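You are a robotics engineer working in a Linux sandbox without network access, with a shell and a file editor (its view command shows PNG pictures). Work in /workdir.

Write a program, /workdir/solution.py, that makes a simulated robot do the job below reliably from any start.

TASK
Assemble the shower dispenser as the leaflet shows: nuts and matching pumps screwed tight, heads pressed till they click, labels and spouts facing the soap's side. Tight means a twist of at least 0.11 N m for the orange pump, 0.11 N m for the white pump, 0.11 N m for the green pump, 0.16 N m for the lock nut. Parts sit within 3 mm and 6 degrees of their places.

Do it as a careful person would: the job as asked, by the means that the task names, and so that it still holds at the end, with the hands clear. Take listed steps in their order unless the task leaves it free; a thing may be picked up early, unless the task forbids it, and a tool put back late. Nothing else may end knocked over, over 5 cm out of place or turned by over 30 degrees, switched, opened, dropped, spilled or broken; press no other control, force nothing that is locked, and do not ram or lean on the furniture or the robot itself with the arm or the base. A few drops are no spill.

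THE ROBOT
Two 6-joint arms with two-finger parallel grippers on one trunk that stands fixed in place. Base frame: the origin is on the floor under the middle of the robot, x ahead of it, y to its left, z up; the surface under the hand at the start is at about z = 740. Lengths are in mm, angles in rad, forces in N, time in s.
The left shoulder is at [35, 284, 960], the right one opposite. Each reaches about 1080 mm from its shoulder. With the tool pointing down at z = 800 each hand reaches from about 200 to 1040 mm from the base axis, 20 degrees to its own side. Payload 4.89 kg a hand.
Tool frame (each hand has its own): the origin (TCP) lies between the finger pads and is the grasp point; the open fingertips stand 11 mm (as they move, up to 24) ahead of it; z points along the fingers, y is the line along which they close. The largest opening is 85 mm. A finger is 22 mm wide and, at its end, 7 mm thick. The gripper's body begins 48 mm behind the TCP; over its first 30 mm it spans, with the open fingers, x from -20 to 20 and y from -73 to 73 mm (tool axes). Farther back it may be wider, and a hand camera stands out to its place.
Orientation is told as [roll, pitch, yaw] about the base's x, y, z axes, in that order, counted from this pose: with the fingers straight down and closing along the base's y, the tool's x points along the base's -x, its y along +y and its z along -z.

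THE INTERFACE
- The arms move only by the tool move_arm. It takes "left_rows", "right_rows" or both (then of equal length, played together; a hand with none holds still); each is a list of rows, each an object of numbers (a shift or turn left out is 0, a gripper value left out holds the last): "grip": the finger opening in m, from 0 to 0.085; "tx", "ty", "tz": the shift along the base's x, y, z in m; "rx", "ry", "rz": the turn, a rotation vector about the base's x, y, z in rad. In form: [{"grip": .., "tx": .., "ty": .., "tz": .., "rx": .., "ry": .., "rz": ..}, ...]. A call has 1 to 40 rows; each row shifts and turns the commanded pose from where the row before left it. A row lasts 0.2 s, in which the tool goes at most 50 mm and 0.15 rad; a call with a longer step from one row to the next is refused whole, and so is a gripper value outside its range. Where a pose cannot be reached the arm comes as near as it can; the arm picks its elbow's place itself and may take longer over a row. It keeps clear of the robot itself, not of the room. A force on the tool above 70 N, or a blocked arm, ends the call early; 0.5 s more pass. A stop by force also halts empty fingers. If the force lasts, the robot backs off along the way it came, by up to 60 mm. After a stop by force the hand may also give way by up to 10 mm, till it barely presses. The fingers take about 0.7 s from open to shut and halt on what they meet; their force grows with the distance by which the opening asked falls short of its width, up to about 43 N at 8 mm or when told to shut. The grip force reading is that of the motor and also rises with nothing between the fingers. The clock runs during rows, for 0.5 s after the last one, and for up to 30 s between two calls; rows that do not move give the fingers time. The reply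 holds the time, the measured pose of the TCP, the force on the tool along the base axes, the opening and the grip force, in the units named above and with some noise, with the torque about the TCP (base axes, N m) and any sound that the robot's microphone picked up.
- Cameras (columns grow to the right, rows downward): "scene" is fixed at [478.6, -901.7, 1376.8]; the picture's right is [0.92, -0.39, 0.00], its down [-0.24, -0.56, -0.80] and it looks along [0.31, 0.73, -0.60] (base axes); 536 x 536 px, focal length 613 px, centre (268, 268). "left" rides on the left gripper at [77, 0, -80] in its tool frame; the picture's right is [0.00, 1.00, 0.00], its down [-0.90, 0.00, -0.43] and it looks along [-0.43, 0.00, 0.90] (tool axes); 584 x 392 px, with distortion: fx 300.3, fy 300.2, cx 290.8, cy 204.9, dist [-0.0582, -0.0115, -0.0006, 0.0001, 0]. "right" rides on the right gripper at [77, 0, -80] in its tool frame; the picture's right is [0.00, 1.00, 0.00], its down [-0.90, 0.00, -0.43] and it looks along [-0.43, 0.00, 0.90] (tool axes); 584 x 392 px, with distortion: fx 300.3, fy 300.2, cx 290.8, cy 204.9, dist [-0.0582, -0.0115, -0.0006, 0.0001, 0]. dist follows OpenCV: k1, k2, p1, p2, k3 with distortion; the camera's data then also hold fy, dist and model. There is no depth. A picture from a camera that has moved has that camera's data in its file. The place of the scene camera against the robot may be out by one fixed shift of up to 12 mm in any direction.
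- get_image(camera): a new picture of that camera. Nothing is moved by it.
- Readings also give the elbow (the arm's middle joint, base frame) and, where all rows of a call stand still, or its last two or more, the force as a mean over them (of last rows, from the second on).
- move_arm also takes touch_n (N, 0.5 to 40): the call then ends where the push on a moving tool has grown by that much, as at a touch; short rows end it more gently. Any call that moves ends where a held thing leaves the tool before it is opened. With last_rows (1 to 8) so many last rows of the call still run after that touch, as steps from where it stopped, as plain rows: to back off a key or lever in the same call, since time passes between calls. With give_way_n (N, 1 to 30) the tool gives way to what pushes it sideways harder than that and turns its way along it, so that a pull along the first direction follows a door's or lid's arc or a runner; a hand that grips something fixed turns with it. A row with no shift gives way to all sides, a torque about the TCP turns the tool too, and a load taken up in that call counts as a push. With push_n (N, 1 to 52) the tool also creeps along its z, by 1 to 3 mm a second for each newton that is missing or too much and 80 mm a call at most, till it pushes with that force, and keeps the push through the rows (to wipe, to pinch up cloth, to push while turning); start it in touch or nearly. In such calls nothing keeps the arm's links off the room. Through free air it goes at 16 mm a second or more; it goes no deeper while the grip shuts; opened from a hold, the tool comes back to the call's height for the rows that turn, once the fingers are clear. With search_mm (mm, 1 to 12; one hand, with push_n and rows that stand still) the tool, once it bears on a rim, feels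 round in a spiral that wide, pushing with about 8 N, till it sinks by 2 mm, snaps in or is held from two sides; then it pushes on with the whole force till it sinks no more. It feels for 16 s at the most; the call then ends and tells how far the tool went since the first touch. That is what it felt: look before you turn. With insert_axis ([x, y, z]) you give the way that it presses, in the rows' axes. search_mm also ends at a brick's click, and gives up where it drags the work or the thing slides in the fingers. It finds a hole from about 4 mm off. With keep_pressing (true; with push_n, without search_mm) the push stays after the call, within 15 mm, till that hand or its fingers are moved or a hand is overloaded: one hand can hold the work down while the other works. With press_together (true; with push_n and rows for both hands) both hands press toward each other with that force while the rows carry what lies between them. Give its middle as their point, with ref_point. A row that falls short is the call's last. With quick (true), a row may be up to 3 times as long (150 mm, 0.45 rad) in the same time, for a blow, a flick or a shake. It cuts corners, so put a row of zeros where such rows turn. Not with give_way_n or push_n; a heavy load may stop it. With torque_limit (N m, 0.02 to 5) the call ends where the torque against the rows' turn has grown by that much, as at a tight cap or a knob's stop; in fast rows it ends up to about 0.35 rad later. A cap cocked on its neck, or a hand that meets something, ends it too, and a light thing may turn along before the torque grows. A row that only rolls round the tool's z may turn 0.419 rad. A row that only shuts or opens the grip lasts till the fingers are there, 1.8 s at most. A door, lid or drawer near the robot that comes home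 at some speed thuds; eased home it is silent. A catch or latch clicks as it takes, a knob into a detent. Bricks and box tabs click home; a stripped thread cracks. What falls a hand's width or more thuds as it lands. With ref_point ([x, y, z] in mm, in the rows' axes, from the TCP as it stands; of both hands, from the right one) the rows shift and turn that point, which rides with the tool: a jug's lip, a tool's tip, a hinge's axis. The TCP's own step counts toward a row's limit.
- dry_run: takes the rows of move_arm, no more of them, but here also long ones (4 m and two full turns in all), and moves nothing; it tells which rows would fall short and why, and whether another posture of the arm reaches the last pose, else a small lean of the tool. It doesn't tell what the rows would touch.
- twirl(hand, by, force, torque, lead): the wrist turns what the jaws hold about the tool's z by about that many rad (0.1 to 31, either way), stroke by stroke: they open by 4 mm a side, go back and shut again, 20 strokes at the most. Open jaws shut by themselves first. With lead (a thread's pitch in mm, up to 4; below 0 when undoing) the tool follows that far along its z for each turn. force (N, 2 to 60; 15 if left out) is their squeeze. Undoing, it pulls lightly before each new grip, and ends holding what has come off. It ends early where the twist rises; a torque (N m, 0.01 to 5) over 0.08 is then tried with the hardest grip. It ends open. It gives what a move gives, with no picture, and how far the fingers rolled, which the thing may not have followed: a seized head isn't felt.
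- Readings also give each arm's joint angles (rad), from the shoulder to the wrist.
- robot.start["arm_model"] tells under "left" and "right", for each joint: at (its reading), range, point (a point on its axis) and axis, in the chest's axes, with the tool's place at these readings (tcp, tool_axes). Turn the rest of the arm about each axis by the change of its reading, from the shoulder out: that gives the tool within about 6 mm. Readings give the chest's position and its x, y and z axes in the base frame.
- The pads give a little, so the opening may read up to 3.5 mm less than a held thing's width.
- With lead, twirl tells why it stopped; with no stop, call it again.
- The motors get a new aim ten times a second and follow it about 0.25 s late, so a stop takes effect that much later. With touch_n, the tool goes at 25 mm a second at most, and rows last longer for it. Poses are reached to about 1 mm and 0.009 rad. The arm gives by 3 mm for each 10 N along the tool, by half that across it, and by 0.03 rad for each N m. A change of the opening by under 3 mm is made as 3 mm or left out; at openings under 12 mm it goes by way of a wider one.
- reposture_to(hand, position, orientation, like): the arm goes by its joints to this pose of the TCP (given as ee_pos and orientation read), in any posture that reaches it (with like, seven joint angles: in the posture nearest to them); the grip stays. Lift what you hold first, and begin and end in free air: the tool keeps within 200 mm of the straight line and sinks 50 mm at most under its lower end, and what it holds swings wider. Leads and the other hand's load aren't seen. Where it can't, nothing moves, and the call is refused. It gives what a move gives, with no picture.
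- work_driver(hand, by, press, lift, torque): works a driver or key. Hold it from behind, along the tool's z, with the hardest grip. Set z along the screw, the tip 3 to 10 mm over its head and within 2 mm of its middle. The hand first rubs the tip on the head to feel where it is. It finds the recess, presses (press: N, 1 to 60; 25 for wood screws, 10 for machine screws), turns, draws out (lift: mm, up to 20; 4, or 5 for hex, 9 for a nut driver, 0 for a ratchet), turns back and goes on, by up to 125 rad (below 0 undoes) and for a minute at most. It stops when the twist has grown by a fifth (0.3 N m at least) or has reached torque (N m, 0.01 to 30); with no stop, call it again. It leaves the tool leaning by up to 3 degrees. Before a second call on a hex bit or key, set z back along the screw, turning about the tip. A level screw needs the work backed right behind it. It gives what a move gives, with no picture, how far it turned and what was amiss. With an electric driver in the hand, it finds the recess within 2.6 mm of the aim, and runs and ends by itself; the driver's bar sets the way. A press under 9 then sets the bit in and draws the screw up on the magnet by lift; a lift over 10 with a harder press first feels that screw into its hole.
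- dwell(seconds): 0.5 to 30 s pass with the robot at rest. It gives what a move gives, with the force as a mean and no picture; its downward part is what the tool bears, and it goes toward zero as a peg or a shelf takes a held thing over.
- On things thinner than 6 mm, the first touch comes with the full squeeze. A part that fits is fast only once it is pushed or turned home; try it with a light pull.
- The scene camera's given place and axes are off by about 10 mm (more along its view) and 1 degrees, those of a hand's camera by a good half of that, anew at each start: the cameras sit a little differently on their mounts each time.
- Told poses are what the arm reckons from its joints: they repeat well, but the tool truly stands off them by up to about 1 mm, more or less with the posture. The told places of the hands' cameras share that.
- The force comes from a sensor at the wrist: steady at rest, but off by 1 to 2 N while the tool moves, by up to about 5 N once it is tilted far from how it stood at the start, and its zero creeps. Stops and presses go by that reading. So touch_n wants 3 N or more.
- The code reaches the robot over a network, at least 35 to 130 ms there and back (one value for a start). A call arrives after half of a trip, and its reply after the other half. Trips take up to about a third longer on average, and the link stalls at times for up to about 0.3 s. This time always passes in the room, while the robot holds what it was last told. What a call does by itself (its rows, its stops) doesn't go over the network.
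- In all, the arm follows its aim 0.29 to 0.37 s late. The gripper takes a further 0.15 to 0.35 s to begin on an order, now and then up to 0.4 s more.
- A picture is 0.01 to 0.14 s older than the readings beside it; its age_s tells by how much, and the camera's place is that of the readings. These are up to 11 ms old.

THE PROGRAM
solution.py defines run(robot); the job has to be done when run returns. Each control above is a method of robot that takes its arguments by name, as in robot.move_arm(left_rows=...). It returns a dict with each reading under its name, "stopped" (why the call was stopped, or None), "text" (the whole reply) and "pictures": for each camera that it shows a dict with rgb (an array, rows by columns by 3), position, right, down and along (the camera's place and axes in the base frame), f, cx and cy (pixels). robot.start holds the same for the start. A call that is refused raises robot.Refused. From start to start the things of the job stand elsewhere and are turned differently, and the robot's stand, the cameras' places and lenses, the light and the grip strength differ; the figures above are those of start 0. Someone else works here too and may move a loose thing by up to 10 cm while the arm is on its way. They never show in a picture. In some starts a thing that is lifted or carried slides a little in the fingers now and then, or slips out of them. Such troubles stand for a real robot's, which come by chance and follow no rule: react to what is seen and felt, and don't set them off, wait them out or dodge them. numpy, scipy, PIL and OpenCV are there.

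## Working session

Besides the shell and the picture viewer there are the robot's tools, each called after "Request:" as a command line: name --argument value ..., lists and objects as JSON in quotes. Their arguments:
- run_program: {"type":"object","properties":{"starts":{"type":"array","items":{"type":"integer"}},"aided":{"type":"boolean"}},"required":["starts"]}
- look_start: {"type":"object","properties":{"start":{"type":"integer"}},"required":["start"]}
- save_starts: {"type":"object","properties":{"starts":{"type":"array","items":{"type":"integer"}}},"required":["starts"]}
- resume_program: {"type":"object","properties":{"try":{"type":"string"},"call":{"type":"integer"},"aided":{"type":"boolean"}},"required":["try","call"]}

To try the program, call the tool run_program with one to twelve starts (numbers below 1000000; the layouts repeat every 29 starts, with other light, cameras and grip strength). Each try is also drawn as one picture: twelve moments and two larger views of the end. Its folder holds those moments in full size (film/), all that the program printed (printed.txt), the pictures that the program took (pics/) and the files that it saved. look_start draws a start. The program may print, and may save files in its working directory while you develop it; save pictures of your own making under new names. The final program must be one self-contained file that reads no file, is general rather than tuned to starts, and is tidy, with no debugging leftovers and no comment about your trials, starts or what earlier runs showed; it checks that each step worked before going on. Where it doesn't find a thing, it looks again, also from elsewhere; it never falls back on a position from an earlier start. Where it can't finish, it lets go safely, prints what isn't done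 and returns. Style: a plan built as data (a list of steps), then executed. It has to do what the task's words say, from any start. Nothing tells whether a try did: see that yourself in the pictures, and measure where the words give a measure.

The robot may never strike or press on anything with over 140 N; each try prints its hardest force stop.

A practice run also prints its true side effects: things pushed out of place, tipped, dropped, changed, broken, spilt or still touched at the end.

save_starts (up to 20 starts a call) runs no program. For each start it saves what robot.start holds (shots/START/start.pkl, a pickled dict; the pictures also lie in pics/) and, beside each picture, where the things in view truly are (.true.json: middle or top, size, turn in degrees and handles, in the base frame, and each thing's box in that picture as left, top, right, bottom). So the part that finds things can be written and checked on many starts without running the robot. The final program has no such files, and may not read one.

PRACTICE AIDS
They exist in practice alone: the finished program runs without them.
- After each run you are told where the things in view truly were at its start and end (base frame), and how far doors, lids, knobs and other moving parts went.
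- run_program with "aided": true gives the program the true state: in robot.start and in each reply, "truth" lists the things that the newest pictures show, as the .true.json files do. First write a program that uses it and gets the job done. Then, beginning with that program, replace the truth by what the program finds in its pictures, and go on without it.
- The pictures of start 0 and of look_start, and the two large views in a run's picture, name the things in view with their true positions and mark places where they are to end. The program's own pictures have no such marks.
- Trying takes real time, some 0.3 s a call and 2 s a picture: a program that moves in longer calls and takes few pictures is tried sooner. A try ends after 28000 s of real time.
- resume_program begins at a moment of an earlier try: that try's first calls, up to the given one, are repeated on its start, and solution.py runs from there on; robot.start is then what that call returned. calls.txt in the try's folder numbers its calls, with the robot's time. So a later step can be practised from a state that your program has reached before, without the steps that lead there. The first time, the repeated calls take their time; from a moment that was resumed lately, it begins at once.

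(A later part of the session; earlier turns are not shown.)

Request:
run_program --starts '[227,228,229,230,231,232,233,234,235,236,237,238]'

```text
start 227: the program ran to its end; ended at 2728 s after 996 calls; force stops 1, the hardest at 70 N; side effects: none; picture: runs/036_start227/film.png
truly, at the start (base frame, mm): shower rack middle [763.0, 35.0, 803.0], turned -90.0 degrees; shampoo bottle middle [803.0, -162.0, 803.0], turned 152.0 degrees; conditioner bottle middle [858.0, -343.0, 803.0], turned -160.0 degrees; body wash bottle middle [793.0, -423.0, 803.0], turned -156.0 degrees; lock bar middle [664.0, 257.0, 754.0], turned -90.0 degrees; teal soap dish middle [900.0, 368.0, 748.0], turned -179.0 degrees; pink soap middle [854.0, 273.0, 751.0], turned -156.0 degrees; orange pump middle [932.0, -153.0, 754.0], turned -66.0 degrees; pump head middle [774.0, 340.0, 750.0], turned 81.0 degrees; white pump middle [920.0, -225.0, 754.0], turned -17.0 degrees; pump head middle [657.0, -67.0, 750.0], turned 177.0 degrees; green pump middle [609.0, -230.0, 754.0], turned -98.0 degrees; pump head middle [936.0, 87.0, 750.0], turned 118.0 degrees; lock nut middle [735.0, -198.0, 747.0], turned -148.0 degrees; lock nut middle [897.0, -3.0, 747.0], turned 133.0 degrees; bar rest middle [664.0, 257.0, 746.0], turned -90.0 degrees
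truly, at the end (base frame, mm): shower rack middle [761.0, 34.0, 803.0], turned -91.0 degrees; shampoo bottle middle [795.0, 104.0, 809.0], turned -92.0 degrees; conditioner bottle middle [793.0, 33.0, 809.0], turned -90.0 degrees; body wash bottle middle [791.0, -39.0, 809.0], turned -91.0 degrees; lock bar middle [793.0, 32.0, 849.0], turned -91.0 degrees; teal soap dish middle [900.0, 368.0, 748.0], turned -179.0 degrees; pink soap middle [854.0, 273.0, 751.0], turned -156.0 degrees; orange pump middle [795.0, 104.0, 844.0], turned 37.0 degrees; pump head middle [786.0, 104.0, 894.0], turned -92.0 degrees; white pump middle [793.0, 33.0, 844.0], turned -59.0 degrees; pump head middle [743.0, -30.0, 753.0], turned -24.0 degrees; green pump middle [791.0, -39.0, 844.0], turned 47.0 degrees; pump head middle [754.0, -97.0, 755.0], turned -107.0 degrees; lock nut middle [795.0, 159.0, 858.0], turned -77.0 degrees; lock nut middle [790.0, -93.0, 858.0], turned 35.0 degrees
[138] Mishap: the nut slipped out of the fingers
[270] Mishap: the nut is not screwed tight
[438] Mishap: the green pump is not where it was
[534] Mishap: the head slipped out of the fingers
[644] Mishap: the head slipped out of the fingers
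[695] Mishap: there is no room for the hand
[745] Mishap: there is no room for the hand
[795] Mishap: there is no room for the hand
[845] Mishap: there is no room for the hand
[895] Mishap: there is no room for the hand
[945] Mishap: there is no room for the hand
[995] Mishap: there is no room for the hand
[995] Giving up (too many mishaps). Not done: press the head at x = 0 mm of the rack; press the head at x = 72 mm of the rack; lay the dish at x = 0 mm of the rack; lay the soap at x = 0 mm of the rack
calls 996, real 3333s, cpu 153s

start 228: the program ran to its end; ended at 2321 s after 796 calls; force stops 0; side effects: none; picture: runs/036_start228/film.png
truly, at the start (base frame, mm): shower rack middle [776.0, -96.0, 803.0], turned -86.0 degrees; shampoo bottle middle [697.0, -553.0, 803.0], turned 14.0 degrees; conditioner bottle middle [846.0, -304.0, 803.0], turned 25.0 degrees; body wash bottle middle [881.0, -426.0, 803.0], turned -93.0 degrees; lock bar middle [655.0, 132.0, 754.0], turned -89.0 degrees; teal soap dish middle [895.0, 225.0, 748.0], turned -62.0 degrees; pink soap middle [937.0, -156.0, 751.0], turned -95.0 degrees; orange pump middle [876.0, -516.0, 754.0], turned -47.0 degrees; pump head middle [811.0, 174.0, 750.0], turned -159.0 degrees; white pump middle [763.0, -380.0, 754.0], turned 166.0 degrees; pump head middle [797.0, 252.0, 750.0], turned -133.0 degrees; green pump middle [931.0, -356.0, 754.0], turned 109.0 degrees; pump head middle [934.0, 117.0, 750.0], turned -44.0 degrees; lock nut middle [952.0, 35.0, 747.0], turned 82.0 degrees; lock nut middle [653.0, -151.0, 747.0], turned -10.0 degrees; bar rest middle [655.0, 132.0, 746.0], turned -89.0 degrees
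truly, at the end (base frame, mm): shower rack middle [776.0, -95.0, 803.0], turned -86.0 degrees; shampoo bottle middle [803.0, -22.0, 809.0], turned -86.0 degrees; conditioner bottle middle [808.0, -93.0, 809.0], turned -85.0 degrees; body wash bottle middle [813.0, -165.0, 809.0], turned -86.0 degrees; lock bar middle [809.0, -93.0, 849.0], turned 94.0 degrees; teal soap dish middle [742.0, -98.0, 754.0], turned -86.0 degrees; pink soap middle [740.0, -98.0, 761.0], turned -87.0 degrees; orange pump middle [803.0, -22.0, 844.0], turned -123.0 degrees; pump head middle [799.0, -93.0, 894.0], turned -86.0 degrees; white pump middle [808.0, -93.0, 844.0], turned -123.0 degrees; pump head middle [794.0, -23.0, 894.0], turned -85.0 degrees; green pump middle [813.0, -165.0, 844.0], turned -160.0 degrees; pump head middle [804.0, -165.0, 894.0], turned -85.0 degrees; lock nut middle [817.0, -219.0, 858.0], turned 21.0 degrees; lock nut middle [799.0, 33.0, 858.0], turned 8.0 degrees
[55] Mishap: the soap is not where it was
[190] Mishap: the bar slipped out of the fingers
[257] Mishap: the bar slipped out of the fingers
[316] Mishap: the fingers missed the bar
[423] Mishap: the nut slipped out of the fingers
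calls 796, real 2946s, cpu 137s

start 229: the program ran to its end; ended at 1632 s after 464 calls; force stops 0; side effects: none; picture: runs/036_start229/film.png
truly, at the start (base frame, mm): shower rack middle [778.0, -6.0, 803.0], turned -95.0 degrees; shampoo bottle middle [913.0, -79.0, 803.0], turned -33.0 degrees; conditioner bottle middle [876.0, -397.0, 803.0], turned 31.0 degrees; body wash bottle middle [842.0, -222.0, 803.0], turned 64.0 degrees; lock bar middle [670.0, 207.0, 754.0], turned -90.0 degrees; teal soap dish middle [869.0, 324.0, 748.0], turned 65.0 degrees; pink soap middle [836.0, 190.0, 751.0], turned -84.0 degrees; orange pump middle [813.0, -374.0, 754.0], turned -173.0 degrees; pump head middle [742.0, 247.0, 750.0], turned -63.0 degrees; white pump middle [639.0, 13.0, 754.0], turned -95.0 degrees; pump head middle [934.0, 69.0, 750.0], turned -100.0 degrees; green pump middle [954.0, -278.0, 755.0], turned 128.0 degrees; pump head middle [906.0, 145.0, 750.0], turned -123.0 degrees; lock nut middle [658.0, -133.0, 747.0], turned -77.0 degrees; lock nut middle [907.0, -199.0, 747.0], turned -22.0 degrees; bar rest middle [670.0, 207.0, 746.0], turned -90.0 degrees
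truly, at the end (base frame, mm): shower rack middle [777.0, -6.0, 803.0], turned -95.0 degrees; shampoo bottle middle [815.0, 63.0, 809.0], turned -94.0 degrees; conditioner bottle middle [810.0, -9.0, 809.0], turned -95.0 degrees; body wash bottle middle [804.0, -80.0, 809.0], turned -95.0 degrees; lock bar middle [810.0, -9.0, 849.0], turned -95.0 degrees; teal soap dish middle [743.0, -2.0, 754.0], turned 85.0 degrees; pink soap middle [744.0, -4.0, 761.0], turned -95.0 degrees; orange pump middle [815.0, 63.0, 844.0], turned 161.0 degrees; pump head middle [806.0, 64.0, 894.0], turned -95.0 degrees; white pump middle [810.0, -9.0, 844.0], turned 60.0 degrees; pump head middle [795.0, -80.0, 894.0], turned -93.0 degrees; green pump middle [804.0, -80.0, 844.0], turned 100.0 degrees; pump head middle [801.0, -8.0, 894.0], turned -94.0 degrees; lock nut middle [819.0, 117.0, 858.0], turned -70.0 degrees; lock nut middle [799.0, -134.0, 858.0], turned -73.0 degrees
truly, parts that move: top left peninsula drawer slides from 0 (shut) to 437 (open) mm: 0 at the start, 0 to 0 on the way, 0 at the end
calls 464, real 2192s, cpu 67s

start 230: the program ran to its end; ended at 2075 s after 672 calls; force stops 0; side effects: none; picture: runs/036_start230/film.png
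truly, at the start (base frame, mm): shower rack middle [763.0, -15.0, 803.0], turned -90.0 degrees; shampoo bottle middle [849.0, -382.0, 803.0], turned -22.0 degrees; conditioner bottle middle [736.0, -454.0, 803.0], turned 161.0 degrees; body wash bottle middle [905.0, 4.0, 803.0], turned -58.0 degrees; lock bar middle [650.0, 231.0, 754.0], turned -91.0 degrees; teal soap dish middle [810.0, 329.0, 748.0], turned 48.0 degrees; pink soap middle [911.0, 257.0, 751.0], turned -9.0 degrees; orange pump middle [892.0, -179.0, 754.0], turned 155.0 degrees; pump head middle [641.0, 19.0, 750.0], turned -38.0 degrees; white pump middle [774.0, -333.0, 754.0], turned -75.0 degrees; pump head middle [721.0, 296.0, 750.0], turned -35.0 degrees; green pump middle [651.0, -317.0, 754.0], turned 17.0 degrees; pump head middle [876.0, 164.0, 750.0], turned 113.0 degrees; lock nut middle [921.0, -107.0, 747.0], turned -62.0 degrees; lock nut middle [622.0, -114.0, 747.0], turned -101.0 degrees; bar rest middle [650.0, 231.0, 746.0], turned -91.0 degrees
truly, at the end (base frame, mm): shower rack middle [763.0, -15.0, 803.0], turned -90.0 degrees; shampoo bottle middle [796.0, 57.0, 809.0], turned -90.0 degrees; conditioner bottle middle [795.0, -14.0, 809.0], turned -90.0 degrees; body wash bottle middle [795.0, -87.0, 809.0], turned -90.0 degrees; lock bar middle [795.0, -14.0, 849.0], turned -90.0 degrees; teal soap dish middle [729.0, -14.0, 754.0], turned 90.0 degrees; pink soap middle [729.0, -16.0, 761.0], turned -89.0 degrees; orange pump middle [796.0, 57.0, 844.0], turned 179.0 degrees; pump head middle [786.0, -14.0, 894.0], turned -90.0 degrees; white pump middle [795.0, -14.0, 844.0], turned 160.0 degrees; pump head middle [787.0, 57.0, 894.0], turned -91.0 degrees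; green pump middle [795.0, -87.0, 844.0], turned 32.0 degrees; pump head middle [786.0, -87.0, 894.0], turned -90.0 degrees; lock nut middle [795.0, -141.0, 858.0], turned -111.0 degrees; lock nut middle [795.0, 111.0, 858.0], turned -94.0 degrees
[158] Mishap: the bar slipped out of the fingers
[383] Mishap: the white pump slipped out of the fingers
calls 672, real 2708s, cpu 123s

start 231: the program ran to its end; ended at 1656 s after 489 calls; force stops 0; side effects: none; picture: runs/036_start231/film.png
truly, at the start (base frame, mm): shower rack middle [763.0, -65.0, 803.0], turned -90.0 degrees; shampoo bottle middle [792.0, -338.0, 803.0], turned -112.0 degrees; conditioner bottle middle [900.0, -105.0, 803.0], turned -170.0 degrees; body wash bottle middle [650.0, -116.0, 803.0], turned -176.0 degrees; lock bar middle [670.0, 157.0, 754.0], turned -90.0 degrees; teal soap dish middle [822.0, 183.0, 748.0], turned 119.0 degrees; pink soap middle [917.0, 10.0, 751.0], turned 143.0 degrees; orange pump middle [820.0, -472.0, 754.0], turned -116.0 degrees; pump head middle [927.0, 191.0, 750.0], turned -137.0 degrees; white pump middle [878.0, -393.0, 754.0], turned -29.0 degrees; pump head middle [611.0, 247.0, 750.0], turned 3.0 degrees; green pump middle [843.0, -535.0, 754.0], turned -142.0 degrees; pump head middle [847.0, 295.0, 750.0], turned -23.0 degrees; lock nut middle [647.0, -34.0, 747.0], turned -102.0 degrees; lock nut middle [901.0, -288.0, 747.0], turned 173.0 degrees; pump holder middle [695.0, -345.0, 777.0], turned -90.0 degrees
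truly, at the end (base frame, mm): shower rack middle [763.0, -65.0, 803.0], turned -90.0 degrees; shampoo bottle middle [795.0, 6.0, 809.0], turned -89.0 degrees; conditioner bottle middle [795.0, -65.0, 809.0], turned -92.0 degrees; body wash bottle middle [795.0, -137.0, 809.0], turned -91.0 degrees; lock bar middle [795.0, -65.0, 849.0], turned -90.0 degrees; teal soap dish middle [728.0, -66.0, 754.0], turned 90.0 degrees; pink soap middle [729.0, -65.0, 761.0], turned 90.0 degrees; orange pump middle [795.0, 6.0, 844.0], turned -56.0 degrees; pump head middle [786.0, -137.0, 894.0], turned -90.0 degrees; white pump middle [795.0, -65.0, 844.0], turned 35.0 degrees; pump head middle [786.0, -65.0, 894.0], turned -91.0 degrees; green pump middle [795.0, -137.0, 844.0], turned 35.0 degrees; pump head middle [786.0, 6.0, 894.0], turned -90.0 degrees; lock nut middle [795.0, -191.0, 858.0], turned -148.0 degrees; lock nut middle [795.0, 61.0, 858.0], turned -179.0 degrees
[213] Mishap: the white pump slipped out of the fingers
calls 489, real 2217s, cpu 82s

start 232: the program ran to its end; ended at 1582 s after 471 calls; force stops 0; side effects: none; picture: runs/036_start232/film.png
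truly, at the start (base frame, mm): shower rack middle [781.0, -106.0, 803.0], turned -82.0 degrees; shampoo bottle middle [741.0, -596.0, 803.0], turned 176.0 degrees; conditioner bottle middle [841.0, -534.0, 803.0], turned 175.0 degrees; body wash bottle middle [792.0, -391.0, 803.0], turned -164.0 degrees; lock bar middle [662.0, 96.0, 754.0], turned -87.0 degrees; teal soap dish middle [856.0, 133.0, 748.0], turned -107.0 degrees; pink soap middle [766.0, 180.0, 751.0], turned -94.0 degrees; orange pump middle [790.0, -467.0, 754.0], turned 179.0 degrees; pump head middle [776.0, 275.0, 750.0], turned 79.0 degrees; white pump middle [889.0, -370.0, 754.0], turned -144.0 degrees; pump head middle [957.0, 153.0, 750.0], turned -133.0 degrees; green pump middle [639.0, -104.0, 754.0], turned 138.0 degrees; pump head middle [960.0, -83.0, 750.0], turned -150.0 degrees; lock nut middle [641.0, -273.0, 747.0], turned 53.0 degrees; lock nut middle [608.0, 12.0, 747.0], turned 89.0 degrees; bar rest middle [662.0, 96.0, 746.0], turned -87.0 degrees
truly, at the end (base frame, mm): shower rack middle [781.0, -106.0, 803.0], turned -83.0 degrees; shampoo bottle middle [804.0, -30.0, 809.0], turned -81.0 degrees; conditioner bottle middle [813.0, -101.0, 809.0], turned -84.0 degrees; body wash bottle middle [822.0, -173.0, 809.0], turned -83.0 degrees; lock bar middle [812.0, -102.0, 849.0], turned -82.0 degrees; teal soap dish middle [747.0, -111.0, 754.0], turned -83.0 degrees; pink soap middle [747.0, -112.0, 761.0], turned -84.0 degrees; orange pump middle [804.0, -30.0, 844.0], turned -125.0 degrees; pump head middle [795.0, -31.0, 894.0], turned -82.0 degrees; white pump middle [813.0, -101.0, 844.0], turned 65.0 degrees; pump head middle [804.0, -103.0, 894.0], turned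 -81.0 degrees; green pump middle [822.0, -173.0, 844.0], turned 157.0 degrees; pump head middle [813.0, -174.0, 894.0], turned -83.0 degrees; lock nut middle [829.0, -226.0, 858.0], turned 74.0 degrees; lock nut middle [796.0, 23.0, 858.0], turned 56.0 degrees
calls 471, real 2143s, cpu 68s

start 233: the program ran to its end; ended at 2244 s after 783 calls; force stops 0; side effects: none; picture: runs/036_start233/film.png
truly, at the start (base frame, mm): shower rack middle [763.0, -115.0, 803.0], turned -90.0 degrees; shampoo bottle middle [862.0, -357.0, 803.0], turned 35.0 degrees; conditioner bottle middle [919.0, -225.0, 803.0], turned -27.0 degrees; body wash bottle middle [761.0, -556.0, 803.0], turned 69.0 degrees; lock bar middle [645.0, 75.0, 754.0], turned -93.0 degrees; teal soap dish middle [805.0, 234.0, 748.0], turned -142.0 degrees; pink soap middle [904.0, -115.0, 751.0], turned 70.0 degrees; orange pump middle [750.0, -426.0, 754.0], turned 178.0 degrees; pump head middle [724.0, 138.0, 750.0], turned 21.0 degrees; white pump middle [672.0, -143.0, 754.0], turned 23.0 degrees; pump head middle [887.0, -5.0, 750.0], turned 147.0 degrees; green pump middle [882.0, -529.0, 754.0], turned 38.0 degrees; pump head middle [900.0, 160.0, 750.0], turned -63.0 degrees; lock nut middle [835.0, 103.0, 747.0], turned -55.0 degrees; lock nut middle [628.0, -103.0, 747.0], turned 31.0 degrees; bar rest middle [645.0, 75.0, 746.0], turned -93.0 degrees
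truly, at the end (base frame, mm): shower rack middle [761.0, -116.0, 803.0], turned -91.0 degrees; shampoo bottle middle [794.0, -45.0, 809.0], turned -90.0 degrees; conditioner bottle middle [793.0, -117.0, 809.0], turned -91.0 degrees; body wash bottle middle [791.0, -189.0, 809.0], turned -91.0 degrees; lock bar middle [792.0, -117.0, 849.0], turned -91.0 degrees; teal soap dish middle [805.0, 234.0, 748.0], turned -142.0 degrees; pink soap middle [904.0, -115.0, 751.0], turned 70.0 degrees; orange pump middle [794.0, -45.0, 844.0], turned 91.0 degrees; pump head middle [784.0, -116.0, 894.0], turned -92.0 degrees; white pump middle [793.0, -117.0, 844.0], turned -67.0 degrees; pump head middle [923.0, 213.0, 751.0], turned 155.0 degrees; green pump middle [791.0, -189.0, 844.0], turned -165.0 degrees; pump head middle [785.0, -45.0, 894.0], turned -92.0 degrees; lock nut middle [795.0, 9.0, 858.0], turned -103.0 degrees; lock nut middle [790.0, -243.0, 858.0], turned 45.0 degrees
[61] Mishap: the orange bottle slipped out of the fingers
[432] Mishap: the head slipped out of the fingers
[482] Mishap: there is no room for the hand
[532] Mishap: there is no room for the hand
[582] Mishap: there is no room for the hand
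[632] Mishap: there is no room for the hand
[682] Mishap: there is no room for the hand
[732] Mishap: there is no room for the hand
[782] Mishap: there is no room for the hand
[782] Giving up (too many mishaps). Not done: press the head at x = 72 mm of the rack; lay the dish at x = 0 mm of the rack; lay the soap at x = 0 mm of the rack
calls 783, real 2786s, cpu 107s

start 234: the program ran to its end; ended at 1546 s after 628 calls; force stops 0; side effects: none; picture: runs/036_start234/film.png
truly, at the start (base frame, mm): shower rack middle [763.0, -65.0, 803.0], turned -90.0 degrees; shampoo bottle middle [903.0, -489.0, 803.0], turned 83.0 degrees; conditioner bottle middle [709.0, -489.0, 803.0], turned 142.0 degrees; body wash bottle middle [880.0, -396.0, 803.0], turned -101.0 degrees; lock bar middle [642.0, 121.0, 754.0], turned -92.0 degrees; teal soap dish middle [846.0, 221.0, 748.0], turned -173.0 degrees; pink soap middle [905.0, -26.0, 751.0], turned -133.0 degrees; orange pump middle [815.0, -341.0, 754.0], turned -44.0 degrees; pump head middle [900.0, 51.0, 750.0], turned -6.0 degrees; white pump middle [932.0, -223.0, 754.0], turned 55.0 degrees; pump head middle [828.0, 148.0, 750.0], turned 127.0 degrees; green pump middle [853.0, -137.0, 754.0], turned 177.0 degrees; pump head middle [719.0, 213.0, 750.0], turned 6.0 degrees; lock nut middle [662.0, -203.0, 747.0], turned -168.0 degrees; lock nut middle [886.0, -164.0, 747.0], turned 2.0 degrees; bar rest middle [642.0, 121.0, 746.0], turned -92.0 degrees
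truly, at the end (base frame, mm): 
[176] Mishap: the nut slipped out of the fingers
[275] Mishap: the fingers missed the nut
[327] Mishap: there is no room for the hand
[377] Mishap: there is no room for the hand
[427] Mishap: there is no room for the hand
[477] Mishap: there is no room for the hand
[527] Mishap: there is no room for the hand
[577] Mishap: there is no room for the hand
[627] Mishap: there is no room for the hand
[627] Giving up (too many mishaps). Not done: screw the nut at x = 126 mm of the rack; screw the orange pump at x = -72 mm of the rack; screw the white pump at x = 0 mm of the rack; screw the green pump at x = 72 mm of the rack; press the head at x = -72 mm of the rack; press the head at x = 0 mm of the rack; press the head at x = 72 mm of the rack; lay the dish at x = 0 mm of the rack; lay the soap at x = 0 mm of the rack
calls 628, real 1784s, cpu 112s

start 235: the program ran to its end; ended at 1540 s after 445 calls; force stops 0; side effects: none; picture: runs/036_start235/film.png
truly, at the start (base frame, mm): shower rack middle [763.0, 35.0, 803.0], turned -90.0 degrees; shampoo bottle middle [793.0, -248.0, 803.0], turned 16.0 degrees; conditioner bottle middle [906.0, -320.0, 803.0], turned -43.0 degrees; body wash bottle middle [693.0, -418.0, 803.0], turned -68.0 degrees; lock bar middle [656.0, 273.0, 754.0], turned -90.0 degrees; teal soap dish middle [845.0, 243.0, 748.0], turned 167.0 degrees; pink soap middle [909.0, 59.0, 751.0], turned -16.0 degrees; orange pump middle [616.0, -334.0, 755.0], turned 72.0 degrees; pump head middle [744.0, 233.0, 750.0], turned -80.0 degrees; white pump middle [663.0, -93.0, 754.0], turned -174.0 degrees; pump head middle [943.0, 248.0, 750.0], turned -160.0 degrees; green pump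 middle [932.0, -192.0, 754.0], turned -136.0 degrees; pump head middle [849.0, 333.0, 750.0], turned -46.0 degrees; lock nut middle [652.0, 49.0, 747.0], turned 121.0 degrees; lock nut middle [639.0, -6.0, 747.0], turned 85.0 degrees; pump holder middle [681.0, -270.0, 777.0], turned -99.0 degrees
truly, at the end (base frame, mm): shower rack middle [763.0, 35.0, 803.0], turned -90.0 degrees; shampoo bottle middle [796.0, 106.0, 809.0], turned -89.0 degrees; conditioner bottle middle [795.0, 34.0, 809.0], turned -90.0 degrees; body wash bottle middle [794.0, -38.0, 809.0], turned -90.0 degrees; lock bar middle [796.0, 35.0, 849.0], turned -90.0 degrees; teal soap dish middle [728.0, 36.0, 754.0], turned -90.0 degrees; pink soap middle [727.0, 34.0, 761.0], turned 89.0 degrees; orange pump middle [796.0, 106.0, 844.0], turned 147.0 degrees; pump head middle [785.0, -38.0, 894.0], turned -92.0 degrees; white pump middle [795.0, 34.0, 844.0], turned 129.0 degrees; pump head middle [786.0, 34.0, 894.0], turned -90.0 degrees; green pump middle [794.0, -38.0, 844.0], turned -104.0 degrees; pump head middle [787.0, 106.0, 894.0], turned -91.0 degrees; lock nut middle [794.0, -91.0, 858.0], turned 123.0 degrees; lock nut middle [795.0, 161.0, 858.0], turned 147.0 degrees
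calls 445, real 2179s, cpu 69s

start 236: the program ran to its end; ended at 1688 s after 515 calls; force stops 0; side effects: none; picture: runs/036_start236/film.png
truly, at the start (base frame, mm): shower rack middle [763.0, -115.0, 803.0], turned -90.0 degrees; shampoo bottle middle [928.0, -386.0, 803.0], turned -61.0 degrees; conditioner bottle middle [861.0, -501.0, 803.0], turned -77.0 degrees; body wash bottle middle [910.0, -244.0, 803.0], turned 6.0 degrees; lock bar middle [651.0, 131.0, 754.0], turned -84.0 degrees; teal soap dish middle [795.0, 151.0, 748.0], turned 82.0 degrees; pink soap middle [646.0, -82.0, 751.0], turned -167.0 degrees; orange pump middle [805.0, -363.0, 754.0], turned 115.0 degrees; pump head middle [879.0, -17.0, 750.0], turned 165.0 degrees; white pump middle [906.0, -314.0, 754.0], turned -135.0 degrees; pump head middle [899.0, 168.0, 750.0], turned -93.0 degrees; green pump middle [753.0, -371.0, 754.0], turned 64.0 degrees; pump head middle [899.0, 41.0, 750.0], turned 71.0 degrees; lock nut middle [876.0, -83.0, 747.0], turned -10.0 degrees; lock nut middle [925.0, -303.0, 747.0], turned -130.0 degrees; pump holder middle [694.0, -394.0, 777.0], turned -80.0 degrees
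truly, at the end (base frame, mm): shower rack middle [763.0, -115.0, 803.0], turned -90.0 degrees; shampoo bottle middle [795.0, -43.0, 809.0], turned -91.0 degrees; conditioner bottle middle [796.0, -115.0, 809.0], turned -89.0 degrees; body wash bottle middle [795.0, -187.0, 809.0], turned -90.0 degrees; lock bar middle [795.0, -115.0, 849.0], turned -90.0 degrees; teal soap dish middle [729.0, -115.0, 754.0], turned 90.0 degrees; pink soap middle [730.0, -115.0, 761.0], turned -89.0 degrees; orange pump middle [795.0, -43.0, 844.0], turned 39.0 degrees; pump head middle [787.0, -115.0, 894.0], turned -90.0 degrees; white pump middle [796.0, -115.0, 844.0], turned 151.0 degrees; pump head middle [786.0, -43.0, 894.0], turned -90.0 degrees; green pump middle [795.0, -187.0, 844.0], turned -99.0 degrees; pump head middle [786.0, -187.0, 894.0], turned -91.0 degrees; lock nut middle [795.0, 11.0, 858.0], turned -126.0 degrees; lock nut middle [795.0, -241.0, 858.0], turned -176.0 degrees
[275] Mishap: the green pump is not where it was
calls 515, real 2220s, cpu 76s

start 237: the program ran to its end; ended at 1918 s after 603 calls; force stops 0; side effects: none; picture: runs/036_start237/film.png
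truly, at the start (base frame, mm): shower rack middle [763.0, -15.0, 803.0], turned -90.0 degrees; shampoo bottle middle [734.0, -425.0, 803.0], turned 79.0 degrees; conditioner bottle middle [903.0, -453.0, 803.0], turned 19.0 degrees; body wash bottle middle [637.0, 21.0, 803.0], turned 15.0 degrees; lock bar middle [670.0, 207.0, 754.0], turned -90.0 degrees; teal soap dish middle [903.0, 262.0, 748.0], turned 131.0 degrees; pink soap middle [926.0, 3.0, 751.0], turned -148.0 degrees; orange pump middle [902.0, -284.0, 754.0], turned -93.0 degrees; pump head middle [818.0, 293.0, 750.0], turned 89.0 degrees; white pump middle [773.0, -358.0, 754.0], turned 133.0 degrees; pump head middle [902.0, 181.0, 750.0], turned 69.0 degrees; green pump middle [655.0, -79.0, 754.0], turned 129.0 degrees; pump head middle [906.0, 80.0, 750.0], turned 43.0 degrees; lock nut middle [867.0, -167.0, 747.0], turned 82.0 degrees; lock nut middle [635.0, -437.0, 747.0], turned 174.0 degrees; pump holder middle [698.0, -283.0, 777.0], turned -85.0 degrees
truly, at the end (base frame, mm): shower rack middle [762.0, -15.0, 803.0], turned -89.0 degrees; shampoo bottle middle [794.0, 58.0, 809.0], turned -88.0 degrees; conditioner bottle middle [794.0, -14.0, 809.0], turned -89.0 degrees; body wash bottle middle [795.0, -86.0, 809.0], turned -89.0 degrees; lock bar middle [795.0, -14.0, 849.0], turned -90.0 degrees; teal soap dish middle [728.0, -14.0, 754.0], turned 90.0 degrees; pink soap middle [729.0, -15.0, 761.0], turned -90.0 degrees; orange pump middle [794.0, 58.0, 844.0], turned -167.0 degrees; pump head middle [785.0, 58.0, 894.0], turned -90.0 degrees; white pump middle [794.0, -14.0, 844.0], turned 120.0 degrees; pump head middle [785.0, -14.0, 894.0], turned -90.0 degrees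; green pump middle [795.0, -86.0, 844.0], turned 126.0 degrees; pump head middle [786.0, -86.0, 894.0], turned -89.0 degrees; lock nut middle [795.0, -140.0, 858.0], turned -82.0 degrees; lock nut middle [793.0, 112.0, 858.0], turned 173.0 degrees
[117] Mishap: the white bottle slipped out of the fingers
[429] Mishap: the head is not where it was
calls 603, real 2490s, cpu 86s

start 238: the program ran to its end; ended at 1556 s after 474 calls; force stops 0; side effects: none; picture: runs/036_start238/film.png
truly, at the start (base frame, mm): shower rack middle [770.0, 47.0, 803.0], turned -93.0 degrees; shampoo bottle middle [785.0, -167.0, 803.0], turned -51.0 degrees; conditioner bottle middle [894.0, -89.0, 803.0], turned -59.0 degrees; body wash bottle middle [869.0, -250.0, 803.0], turned -99.0 degrees; lock bar middle [666.0, 249.0, 754.0], turned -91.0 degrees; teal soap dish middle [864.0, 366.0, 748.0], turned 66.0 degrees; pink soap middle [907.0, 11.0, 751.0], turned -82.0 degrees; orange pump middle [877.0, -351.0, 754.0], turned -150.0 degrees; pump head middle [890.0, 104.0, 750.0], turned -171.0 degrees; white pump middle [732.0, -364.0, 754.0], turned -12.0 degrees; pump head middle [909.0, 281.0, 750.0], turned -28.0 degrees; green pump middle [624.0, -153.0, 754.0], turned -68.0 degrees; pump head middle [747.0, 329.0, 750.0], turned -23.0 degrees; lock nut middle [649.0, -413.0, 747.0], turned 108.0 degrees; lock nut middle [657.0, 56.0, 747.0], turned -23.0 degrees; bar rest middle [666.0, 249.0, 746.0], turned -91.0 degrees
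truly, at the end (base frame, mm): shower rack middle [769.0, 47.0, 803.0], turned -93.0 degrees; shampoo bottle middle [806.0, 117.0, 809.0], turned -93.0 degrees; conditioner bottle middle [802.0, 45.0, 809.0], turned -92.0 degrees; body wash bottle middle [798.0, -26.0, 809.0], turned -93.0 degrees; lock bar middle [802.0, 46.0, 849.0], turned -93.0 degrees; teal soap dish middle [735.0, 48.0, 754.0], turned 87.0 degrees; pink soap middle [737.0, 49.0, 761.0], turned 87.0 degrees; orange pump middle [806.0, 117.0, 844.0], turned 24.0 degrees; pump head middle [789.0, -25.0, 894.0], turned -94.0 degrees; white pump middle [802.0, 45.0, 844.0], turned 74.0 degrees; pump head middle [793.0, 46.0, 894.0], turned -93.0 degrees; green pump middle [798.0, -26.0, 844.0], turned -136.0 degrees; pump head middle [797.0, 118.0, 894.0], turned -93.0 degrees; lock nut middle [795.0, -80.0, 858.0], turned 116.0 degrees
calls 474, real 2187s, cpu 72s
```

```bash
cd /workdir; for r in 227 233 234; do echo "#### $r"; grep -v "guess\|verify\|  seen\|twirl\|^\[.*push " runs/036_start$r/log.txt | awk '/slipped|screwed tight/{f=1} f' | cut -c1-250 | head -75; done
```

```text
#### 227
Mishap: the nut slipped out of the fingers
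[189 420s] found nut (array([ 734.7, -197.3,  740. ]), 3)
[189 420s] take nut right tilts 0.0 0.0 width 23.5 to [692. 157. 740.]
[194 441s] measure nut 2 [ 0.28 -0.28  0.  ] [ 0.    0.   -0.07] 1.0
[196 445s] feel None [ 0.01  0.11 -0.66] [0.4 0.4 0.5]
[197 447s] gripped nut 22.4 [0.3 0.4 0.5] [-0.01  0.11  0.46]
[203 460s] feel stopped in row 8 (right hand): the force on the tool changed [ 0.61 -0.22  3.  ] [0.3 0.3 1.2]
[205 463s] take nut left tilts 0.0 0.0 width 23.5 to [793. 161. 851.]
[210 482s] measure nut 2 [ 0.23 -0.48  0.  ] [ 0.    0.   -0.01] 0.94
[212 486s] feel None [ 0.19 -0.33  0.74] [-0.4  0.4 -1. ]
[213 488s] gripped nut 23.0 [-0.3  0.5 -0.8] [-0.38 -0.06 -0.74]
[219 498s] measure rack 2 [1.19 0.02 0.  ] [0.   0.   0.01] 0.9
[219 498s] mate [ 0.09 -0.01  0.  ] 0.87
[221 503s] feel stopped in row 11 (left hand): the force on the tool changed [-0.16  0.06  8.9 ] [-0.5  0.6 -0.1]
[221 503s] lowered [-0.06 -0.13  5.9 ]
[229 671s] measure rack 2 [-0.36  0.24  0.  ] [ 0.  0. -0.] 0.86
[229 671s] inspect nut 2 [0.18 0.22 0.  ] [0. 0. 0.] 0.94 tipped 0.001
[229 671s] ===== screw screw the nut at x = 126 mm of the rack
[229 671s] take nut right tilts 0.26 0.26 width 23.5 to [692. 157. 740.]
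[234 690s] measure nut 2 [-0.06  0.14  0.  ] [0.   0.   0.01] 1.0
[236 694s] feel None [ 0.07  0.21 -0.24] [0.2 0.2 0. ]
[237 695s] gripped nut 23.0 [-0.2  0.1  0.4] [-0.02 -0.19  0.25]
[243 710s] feel stopped in row 8 (right hand): the force on the tool changed [ 0.43 -0.78  3.  ] [0.8 0.3 1. ]
[245 713s] take nut right tilts 0.0 0.0 width 23.5 to [796. -91. 851.]
[249 722s] measure nut 2 [ 0.28 -0.37  0.  ] [ 0.    0.   -0.07] 1.0
[251 726s] feel None [-0.06 -0.05  0.34] [ 0.9 -0.4  0.8]
[252 728s] gripped nut 22.4 [ 0.9 -0.5  0.6] [ 0.08 -0.01 -0.34]
[258 738s] measure rack 2 [0.41 0.11 0.  ] [ 0.    0.   -0.01] 0.85
[258 738s] mate [ 0.04 -0.36  0.  ] 0.85
[260 742s] feel stopped in row 8 (right hand): the force on the tool changed [-0.2   0.12 17.5 ] [ 1.2 -0.1 -0.1]
[260 742s] lowered [-0.11  0.17 14.5 ]
[261 749s] move_arm {'push_n': 8, 'search_mm': 3, 'insert_axis': [0, 0, -1]} -> [794.6, -92.0, 883.6] [-0.002, -0.007, 0.531] 22.1 {'stopped': 'stopped in row 3 (right hand): it sank and bears again, or is held from two sides; the commanded pose is n
[261 749s] search [[-0.2, -0.2, -0.2]]  it sank and bears again, or is held fro [1.9 0.3 1.7]
[262 750s] feel stopped in row 3 (right hand): the force on the tool changed [0.  0.  8.6] [1.7 0.1 1.1]
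[262 750s] lowered [-0.61 -0.63  5.6 ]
[270 905s] measure rack 2 [-2.08 -1.9   0.  ] [ 0.    0.   -0.03] 0.86
[270 905s] inspect nut 2 [0.06 0.56 0.  ] [0. 0. 0.] 0.94 tipped 0.001
Mishap: the nut is not screwed tight
[324 1017s] measure rack 2 [1.05 0.09 0.  ] [ 0.  0. -0.] 0.92
[326 1021s] feel None [ 0.33  0.45 -0.26] [ 1.  -0.9  0.2]
[327 1023s] gripped nut 23.7 [ 1.6 -3.2  0.5] [-0.5  -0.23 -1.04]
[328 1024s] feel stopped in row 3 (right hand): the force on the tool changed [ 0.43 -0.15 10.04] [ 1.4 -1.   0.2]
[334 1049s] measure rack 2 [-0.01 -0.62  0.  ] [ 0.    0.   -0.01] 0.82
[334 1049s] inspect nut 2 [-0.01  0.62  0.  ] [0. 0. 0.] 0.95 tipped 0.001
[334 1049s] ===== screw screw the orange pump at x = -72 mm of the rack
[334 1049s] take orange pump right tilts 0.53 1.05 width 28.4 to [795. 105. 866.]
[338 1059s] measure orange pump 2 [-0.22 -0.11  0.84] [0.   0.   0.01] 0.89
[340 1063s] feel None [-0.25  0.49  0.13] [ 3.5 -1.4  0.8]
[341 1065s] gripped orange pump 28.8 [ 3.1 -1.4  0.4] [-0.66  0.03  0.04]
[349 1088s] feel stopped in row 8 (right hand): the force on the tool changed [-0.59  0.65  6.06] [ 3.6 -1.3  1.7]
[351 1091s] take orange pump right tilts 0.53 1.05 width 28.4 to [795. 105. 866.]
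[355 1099s] measure orange pump 2 [-2.64 -1.04 -0.15] [ 0.01  0.   -0.01] 0.89
[357 1103s] feel None [0.01 0.21 0.52] [ 3.  -1.2  1.2]
[358 1105s] gripped orange pump 28.8 [ 3.2 -1.4  1.4] [ 0.21 -0.29 -0.13]
[364 1120s] measure rack 2 [-0.06  0.4   0.  ] [0.   0.   0.01] 0.8
[364 1120s] mate [ 0.75 -0.96  0.  ] 0.88
[366 1128s] feel stopped in row 27 (right hand): the force on the tool change [ 0.3   0.25 17.69] [ 4.3 -0.9  0.1]
[366 1128s] lowered [ 0.3   0.4  14.69]
[374 1152s] measure rack 2 [-0.3  -0.13  0.  ] [0. 0. 0.] 0.89
[376 1156s] feel None [ 0.79  0.14 -0.33] [-0.8  0.3  0.3]
[377 1157s] gripped orange pump 28.5 [-1.4  0.5  0.2] [-0.3   0.63  0.43]
[378 1159s] feel stopped in row 4 (left hand): the force on the tool changed  [0.09 0.24 4.97] [-0.8  0.7  0.8]
[385 1258s] measure rack 2 [-0.27 -0.04  0.  ] [0. 0. 0.] 0.88
[385 1258s] inspect orange pump 2 [0.07 0.31 0.  ] [0. 0. 0.] 0.89 tipped 0.001
[385 1258s] ===== screw screw the white pump at x = 0 mm of the rack
[385 1258s] take white pump right tilts 0.52 1.05 width 28.4 to [793.  33. 866.]
[390 1279s] measure white pump 2 [ 0.21 -0.29  0.55] [0.   0.01 0.  ] 0.9
[392 1283s] feel None [0.75 0.43 0.57] [ 2.3 -1.  -0.5]
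[393 1284s] gripped white pump 28.8 [ 2.1 -0.8 -0.6] [-0.8   0.56  0.03]
[399 1296s] measure rack 2 [ 0.66 -0.01  0.  ] [ 0.  0. -0.] 0.95
[399 1296s] mate [-0.44 -0.92  0.  ] 0.98
[401 1304s] feel stopped in row 28 (right hand): the force on the tool change [-0.23 -0.18 17.49] [-1.2  1.6 -1.7]
[401 1304s] lowered [-0.25 -0.13 14.49]
[407 1316s] measure rack 2 [-0.81  0.18  0.  ] [ 0.  0. -0.] 0.91
[409 1320s] feel None [-0.39  0.36 -0.63] [ 1.9 -1.2  0.4]
#### 233
Mishap: the orange bottle slipped out of the fingers
[110 239s] found orange bottle (array([ 878.3, -417.2,  763.2]), 173)
[113 258s] label orange bottle [0.01  nan 0.01 0.01]
[113 258s] take orange bottle right tilts 0.52 1.05 width 47.4 to [709. -16. 740.]
[117 267s] measure orange bottle 2 [-0.68  0.21  1.94] [-0.01 -0.05  0.  ] 0.94
[119 270s] feel None [ 0.25 -0.1   0.54] [-0.5 -1.5  0.4]
[120 272s] gripped orange bottle 46.4 [ 0.5 -0.7  0.6] [-0.39 -0.24 -0.52]
[127 290s] feel stopped in row 8 (right hand): the force on the tool changed [0.51 0.03 5.31] [-0.3  0.   0.1]
[129 294s] take orange bottle left tilts 0.0 0.0 width 47.4 to [795. -44. 746.]
[134 314s] measure orange bottle 2 [-1.44  5.11  0.  ] [ 0.    0.   -0.01] 0.92
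[136 318s] feel None [ 0.   -0.72 -0.74] [-0.3  0.4  0.3]
[137 319s] gripped orange bottle 46.4 [-0.6  0.7  1.3] [ 0.26 -0.68  0.44]
[143 330s] measure rack 2 [0.82 0.31 0.  ] [0.   0.   0.01] 0.83
[145 338s] feel stopped in row 26 (left hand): the force on the tool changed [0.85 0.19 3.5 ] [-0.4  0.2 -1.8]
[145 338s] lowered [0.83 0.18 0.5 ]
[150 346s] measure rack 2 [ 0.39 -0.29  0.  ] [ 0.  0. -0.] 0.91
[150 346s] inspect orange bottle 2 [-0.65  0.07  0.  ] [ 0.    0.   -0.02] 0.87 tipped 0.008
[150 346s] ===== lay lay the white bottle at x = 0 mm of the rack
[150 346s] take white bottle right tilts 0.0 0.0 width 47.4 to [ 796. -116.  746.]
[155 364s] measure white bottle 2 [ 0.89 -0.1   0.  ] [ 0.    0.   -0.02] 0.81
[157 368s] feel None [-0.19  0.08  0.46] [ 0.2 -0.1 -0.7]
[158 369s] gripped white bottle 46.4 [0.8 0.2 0.1] [ 0.3   0.17 -0.56]
[164 381s] measure rack 2 [-1.08 -0.54  0.  ] [ 0.  0. -0.] 0.89
[166 389s] feel stopped in row 27 (right hand): the force on the tool change [-0.14  0.59  3.  ] [ 0.1  0.1 -2.9]
[166 389s] lowered [0.02 0.38 0.  ]
[171 397s] measure rack 2 [0.26 0.22 0.  ] [ 0.  0. -0.] 0.88
[171 397s] inspect white bottle 2 [0.01 0.13 0.  ] [ 0.    0.   -0.02] 0.92 tipped 0.005
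[171 397s] ===== lay lay the green bottle at x = 72 mm of the rack
[171 397s] take green bottle right tilts 0.0 0.0 width 47.4 to [ 795. -188.  746.]
[175 406s] measure green bottle 2 [-0.1  -0.25  0.  ] [ 0.  0. -0.] 0.89
[177 410s] feel None [0.28 0.28 0.36] [ 0.  -0.7 -0.2]
[178 411s] gripped green bottle 46.4 [ 0.5 -0.1  1.4] [ 0.36  0.17 -0.66]
[183 424s] measure rack 1 [-0.76  0.73  0.  ] [0. 0. 0.] 0.87
[185 431s] feel stopped in row 27 (right hand): the force on the tool change [-0.16 -0.76  3.1 ] [ 0.  -0.3 -2.7]
[185 431s] lowered [-0.06 -0.82  0.1 ]
[190 440s] measure rack 2 [ 0.57 -0.4   0.  ] [ 0.  0. -0.] 0.83
[190 440s] inspect green bottle 2 [ 0.08 -0.64  0.  ] [0.   0.   0.01] 0.91 tipped 0.003
[190 440s] ===== lay lay the bar at x = 0 mm of the rack
[190 440s] take bar right tilts 0.0 0.0 width 39.6 to [ 795. -116.  846.]
[194 448s] measure bar 2 [-0.98  0.01  0.  ] [0. 0. 0.] 0.99
[196 451s] feel None [-0.18 -0.44 -0.79] [-0.1 -0.6 -0.4]
[197 453s] gripped bar 40.0 [-0.2 -0.6  0.7] [0.55 0.15 0.79]
[203 462s] measure rack 2 [-1.21  0.09  0.  ] [0. 0. 0.] 0.87
[205 466s] feel stopped in row 8 (right hand): the force on the tool changed [-0.71 -0.11 27.8 ] [ 0.1  0.3 -2. ]
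[205 466s] lowered [-0.54 -0.11 24.8 ]
[206 487s] search [[-1.2, -0.4, -0.1]]  [2.  2.8 6.8]
[207 488s] feel stopped in row 1 (right hand): the force on the tool changed [-0.4 -0.2  2.6] [ 1.3  1.9 -0.4]
[207 488s] lowered [-1.54 -0.51 -0.4 ]
[212 496s] measure rack 2 [-0.94 -1.83  0.  ] [ 0.    0.   -0.02] 0.9
[212 496s] inspect bar 2 [ 0.57 -0.2   0.  ] [ 0.  0. -0.] 0.91 tipped 0.008
[212 496s] ===== draw draw the white bottle at x = 0 mm of the rack
[212 496s] pull 0
[212 496s] ===== screw screw the nut at x = -126 mm of the rack
[212 496s] take nut left tilts 0.0 0.0 width 23.5 to [796.   8. 851.]
[217 516s] measure nut 2 [-0.01  0.24  0.  ] [ 0.    0.   -0.03] 1.0
[219 520s] feel None [-0.36 -0.23  0.44] [-0.4  0.   0.1]
[220 521s] gripped nut 23.2 [-0.4 -0.1  0.1] [ 0.51 -0.06 -0.54]
[226 529s] measure rack 2 [0.93 0.18 0.  ] [0. 0. 0.] 0.87
[226 529s] mate [-0.37  0.35  0.  ] 0.83
[228 533s] feel stopped in row 11 (left hand): the force on the tool changed [ 0.17 -0.18  9.6 ] [-0.5  0.5  0.5]
[228 533s] lowered [ 0.24 -0.05  6.6 ]
[236 702s] measure rack 2 [0.12 0.23 0.  ] [0.   0.   0.01] 0.86
[236 702s] inspect nut 2 [0.02 0.59 0.  ] [0. 0. 0.] 0.88 tipped 0.001
[236 702s] ===== screw screw the nut at x = 126 mm of the rack
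[236 702s] take nut right tilts 0.0 0.0 width 23.5 to [ 792. -243.  851.]
[241 719s] measure nut 2 [-0.1  -0.21  0.  ] [ 0.    0.   -0.01] 0.96
[243 722s] feel None [0.55 0.19 0.64] [ 0.  -0.1  0.3]
[244 724s] gripped nut 23.6 [0.2 0.  0.3] [-0.44  0.38 -0.64]
[250 734s] measure rack 2 [-0.87 -0.12  0.  ] [ 0.    0.   -0.01] 0.89
[250 734s] mate [ 0.06 -0.21  0.  ] 0.89
[252 738s] feel stopped in row 11 (right hand): the force on the tool change [0.06 0.08 8.9 ] [ 0.4 -0.7  0.3]
[252 738s] lowered [0.13 0.08 5.9 ]
[260 908s] measure rack 2 [-0.56  0.    0.  ] [ 0.  0. -0.] 0.84
[260 908s] inspect nut 2 [-0.07  0.8   0.  ] [0. 0. 0.] 0.93 tipped 0.002
[260 908s] ===== screw screw the orange pump at x = -72 mm of the rack
#### 234
Mishap: the nut slipped out of the fingers
[228 520s]   tumble nut [812.  45. 743.] [-0.03 -0.3   0.95] 0.73 [0.72, 0.4]
[228 520s]   tumble nut [812.  45. 743.] [-0.03 -0.3   0.95] 0.73 [0.72, 0.4]
[228 520s] found nut (array([ 611.5, -120. ,  751.4]), -166)
[228 520s] take nut right tilts 0.0 0.0 width 23.5 to [795.  61. 851.]
[233 561s] measure nut 2 [-0.25 -0.08  0.  ] [0.   0.   0.01] 1.0
[235 565s] feel None [ 0.03 -0.17  0.74] [ 0.2  0.4 -0.4]
[236 568s] gripped nut 22.0 [0.5 0.8 0. ] [ 0.08  0.15 -0.74]
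[242 580s] measure rack 2 [-0.03 -0.53  0.  ] [0. 0. 0.] 0.9
[242 580s] mate [-0.12  0.01  0.  ] 0.9
[244 585s] feel stopped in row 11 (right hand): the force on the tool change [0.12 0.13 8.9 ] [0.6 1.6 0.3]
[244 585s] lowered [0.21 0.23 5.9 ]
[252 759s] measure rack 2 [0.07 0.52 0.  ] [0. 0. 0.] 0.87
[252 759s] inspect nut 2 [0.04 0.31 0.  ] [0. 0. 0.] 0.95 tipped 0.001
[252 759s] ===== screw screw the nut at x = 126 mm of the rack
[252 759s] take nut left tilts 0.01 0.0 width 23.5 to [683.  30. 752.]
[257 783s] measure nut 2 [ 0.51 -0.55 -0.67] [ 0.01 -0.04 -0.03] 0.8
[259 787s] feel None [ 0.34 -0.27  0.17] [-0.8  0.9  1.3]
[260 788s] gripped nut 23.9 [-0.7  1.   1.2] [0.26 0.43 0.14]
[266 801s] feel stopped in row 8 (left hand): the force on the tool changed  [ 0.3 -0.3  3.3] [-0.2  1.   0.4]
[268 806s] take nut left tilts 1.05 0.52 width 23.5 to [683.  30. 740.]
[272 818s] measure nut 2 [ 0.78 -1.47 -0.03] [-0.03  0.05 -0.1 ] 0.59
[274 822s] feel None [-0.27  0.28  0.27] [-0.7  2.2  0.6]
[275 824s] gripped nut 13.6 [-0.6  2.6  1. ] [ 0.26 -0.46 -0.28]
Mishap: the fingers missed the nut
[327 928s]   tumble nut [795.  62. 851.] [-0.02 -0.05  1.  ] 0.92 [0.78, 0.56]
[327 928s] found nut (array([795.4,  61.6, 851.3]), -111)
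Mishap: there is no room for the hand
Mishap: there is no room for the hand
Mishap: there is no room for the hand
Mishap: there is no room for the hand
Mishap: there is no room for the hand
Mishap: there is no room for the hand
Mishap: there is no room for the hand
Giving up (too many mishaps). Not done: screw the nut at x = 126 mm of the rack; screw the orange pump at x = -72 mm of the rack; screw the white pump at x = 0 mm of the rack; screw the green pump at x = 72 mm of the rack; press the head at x = -72 m
```

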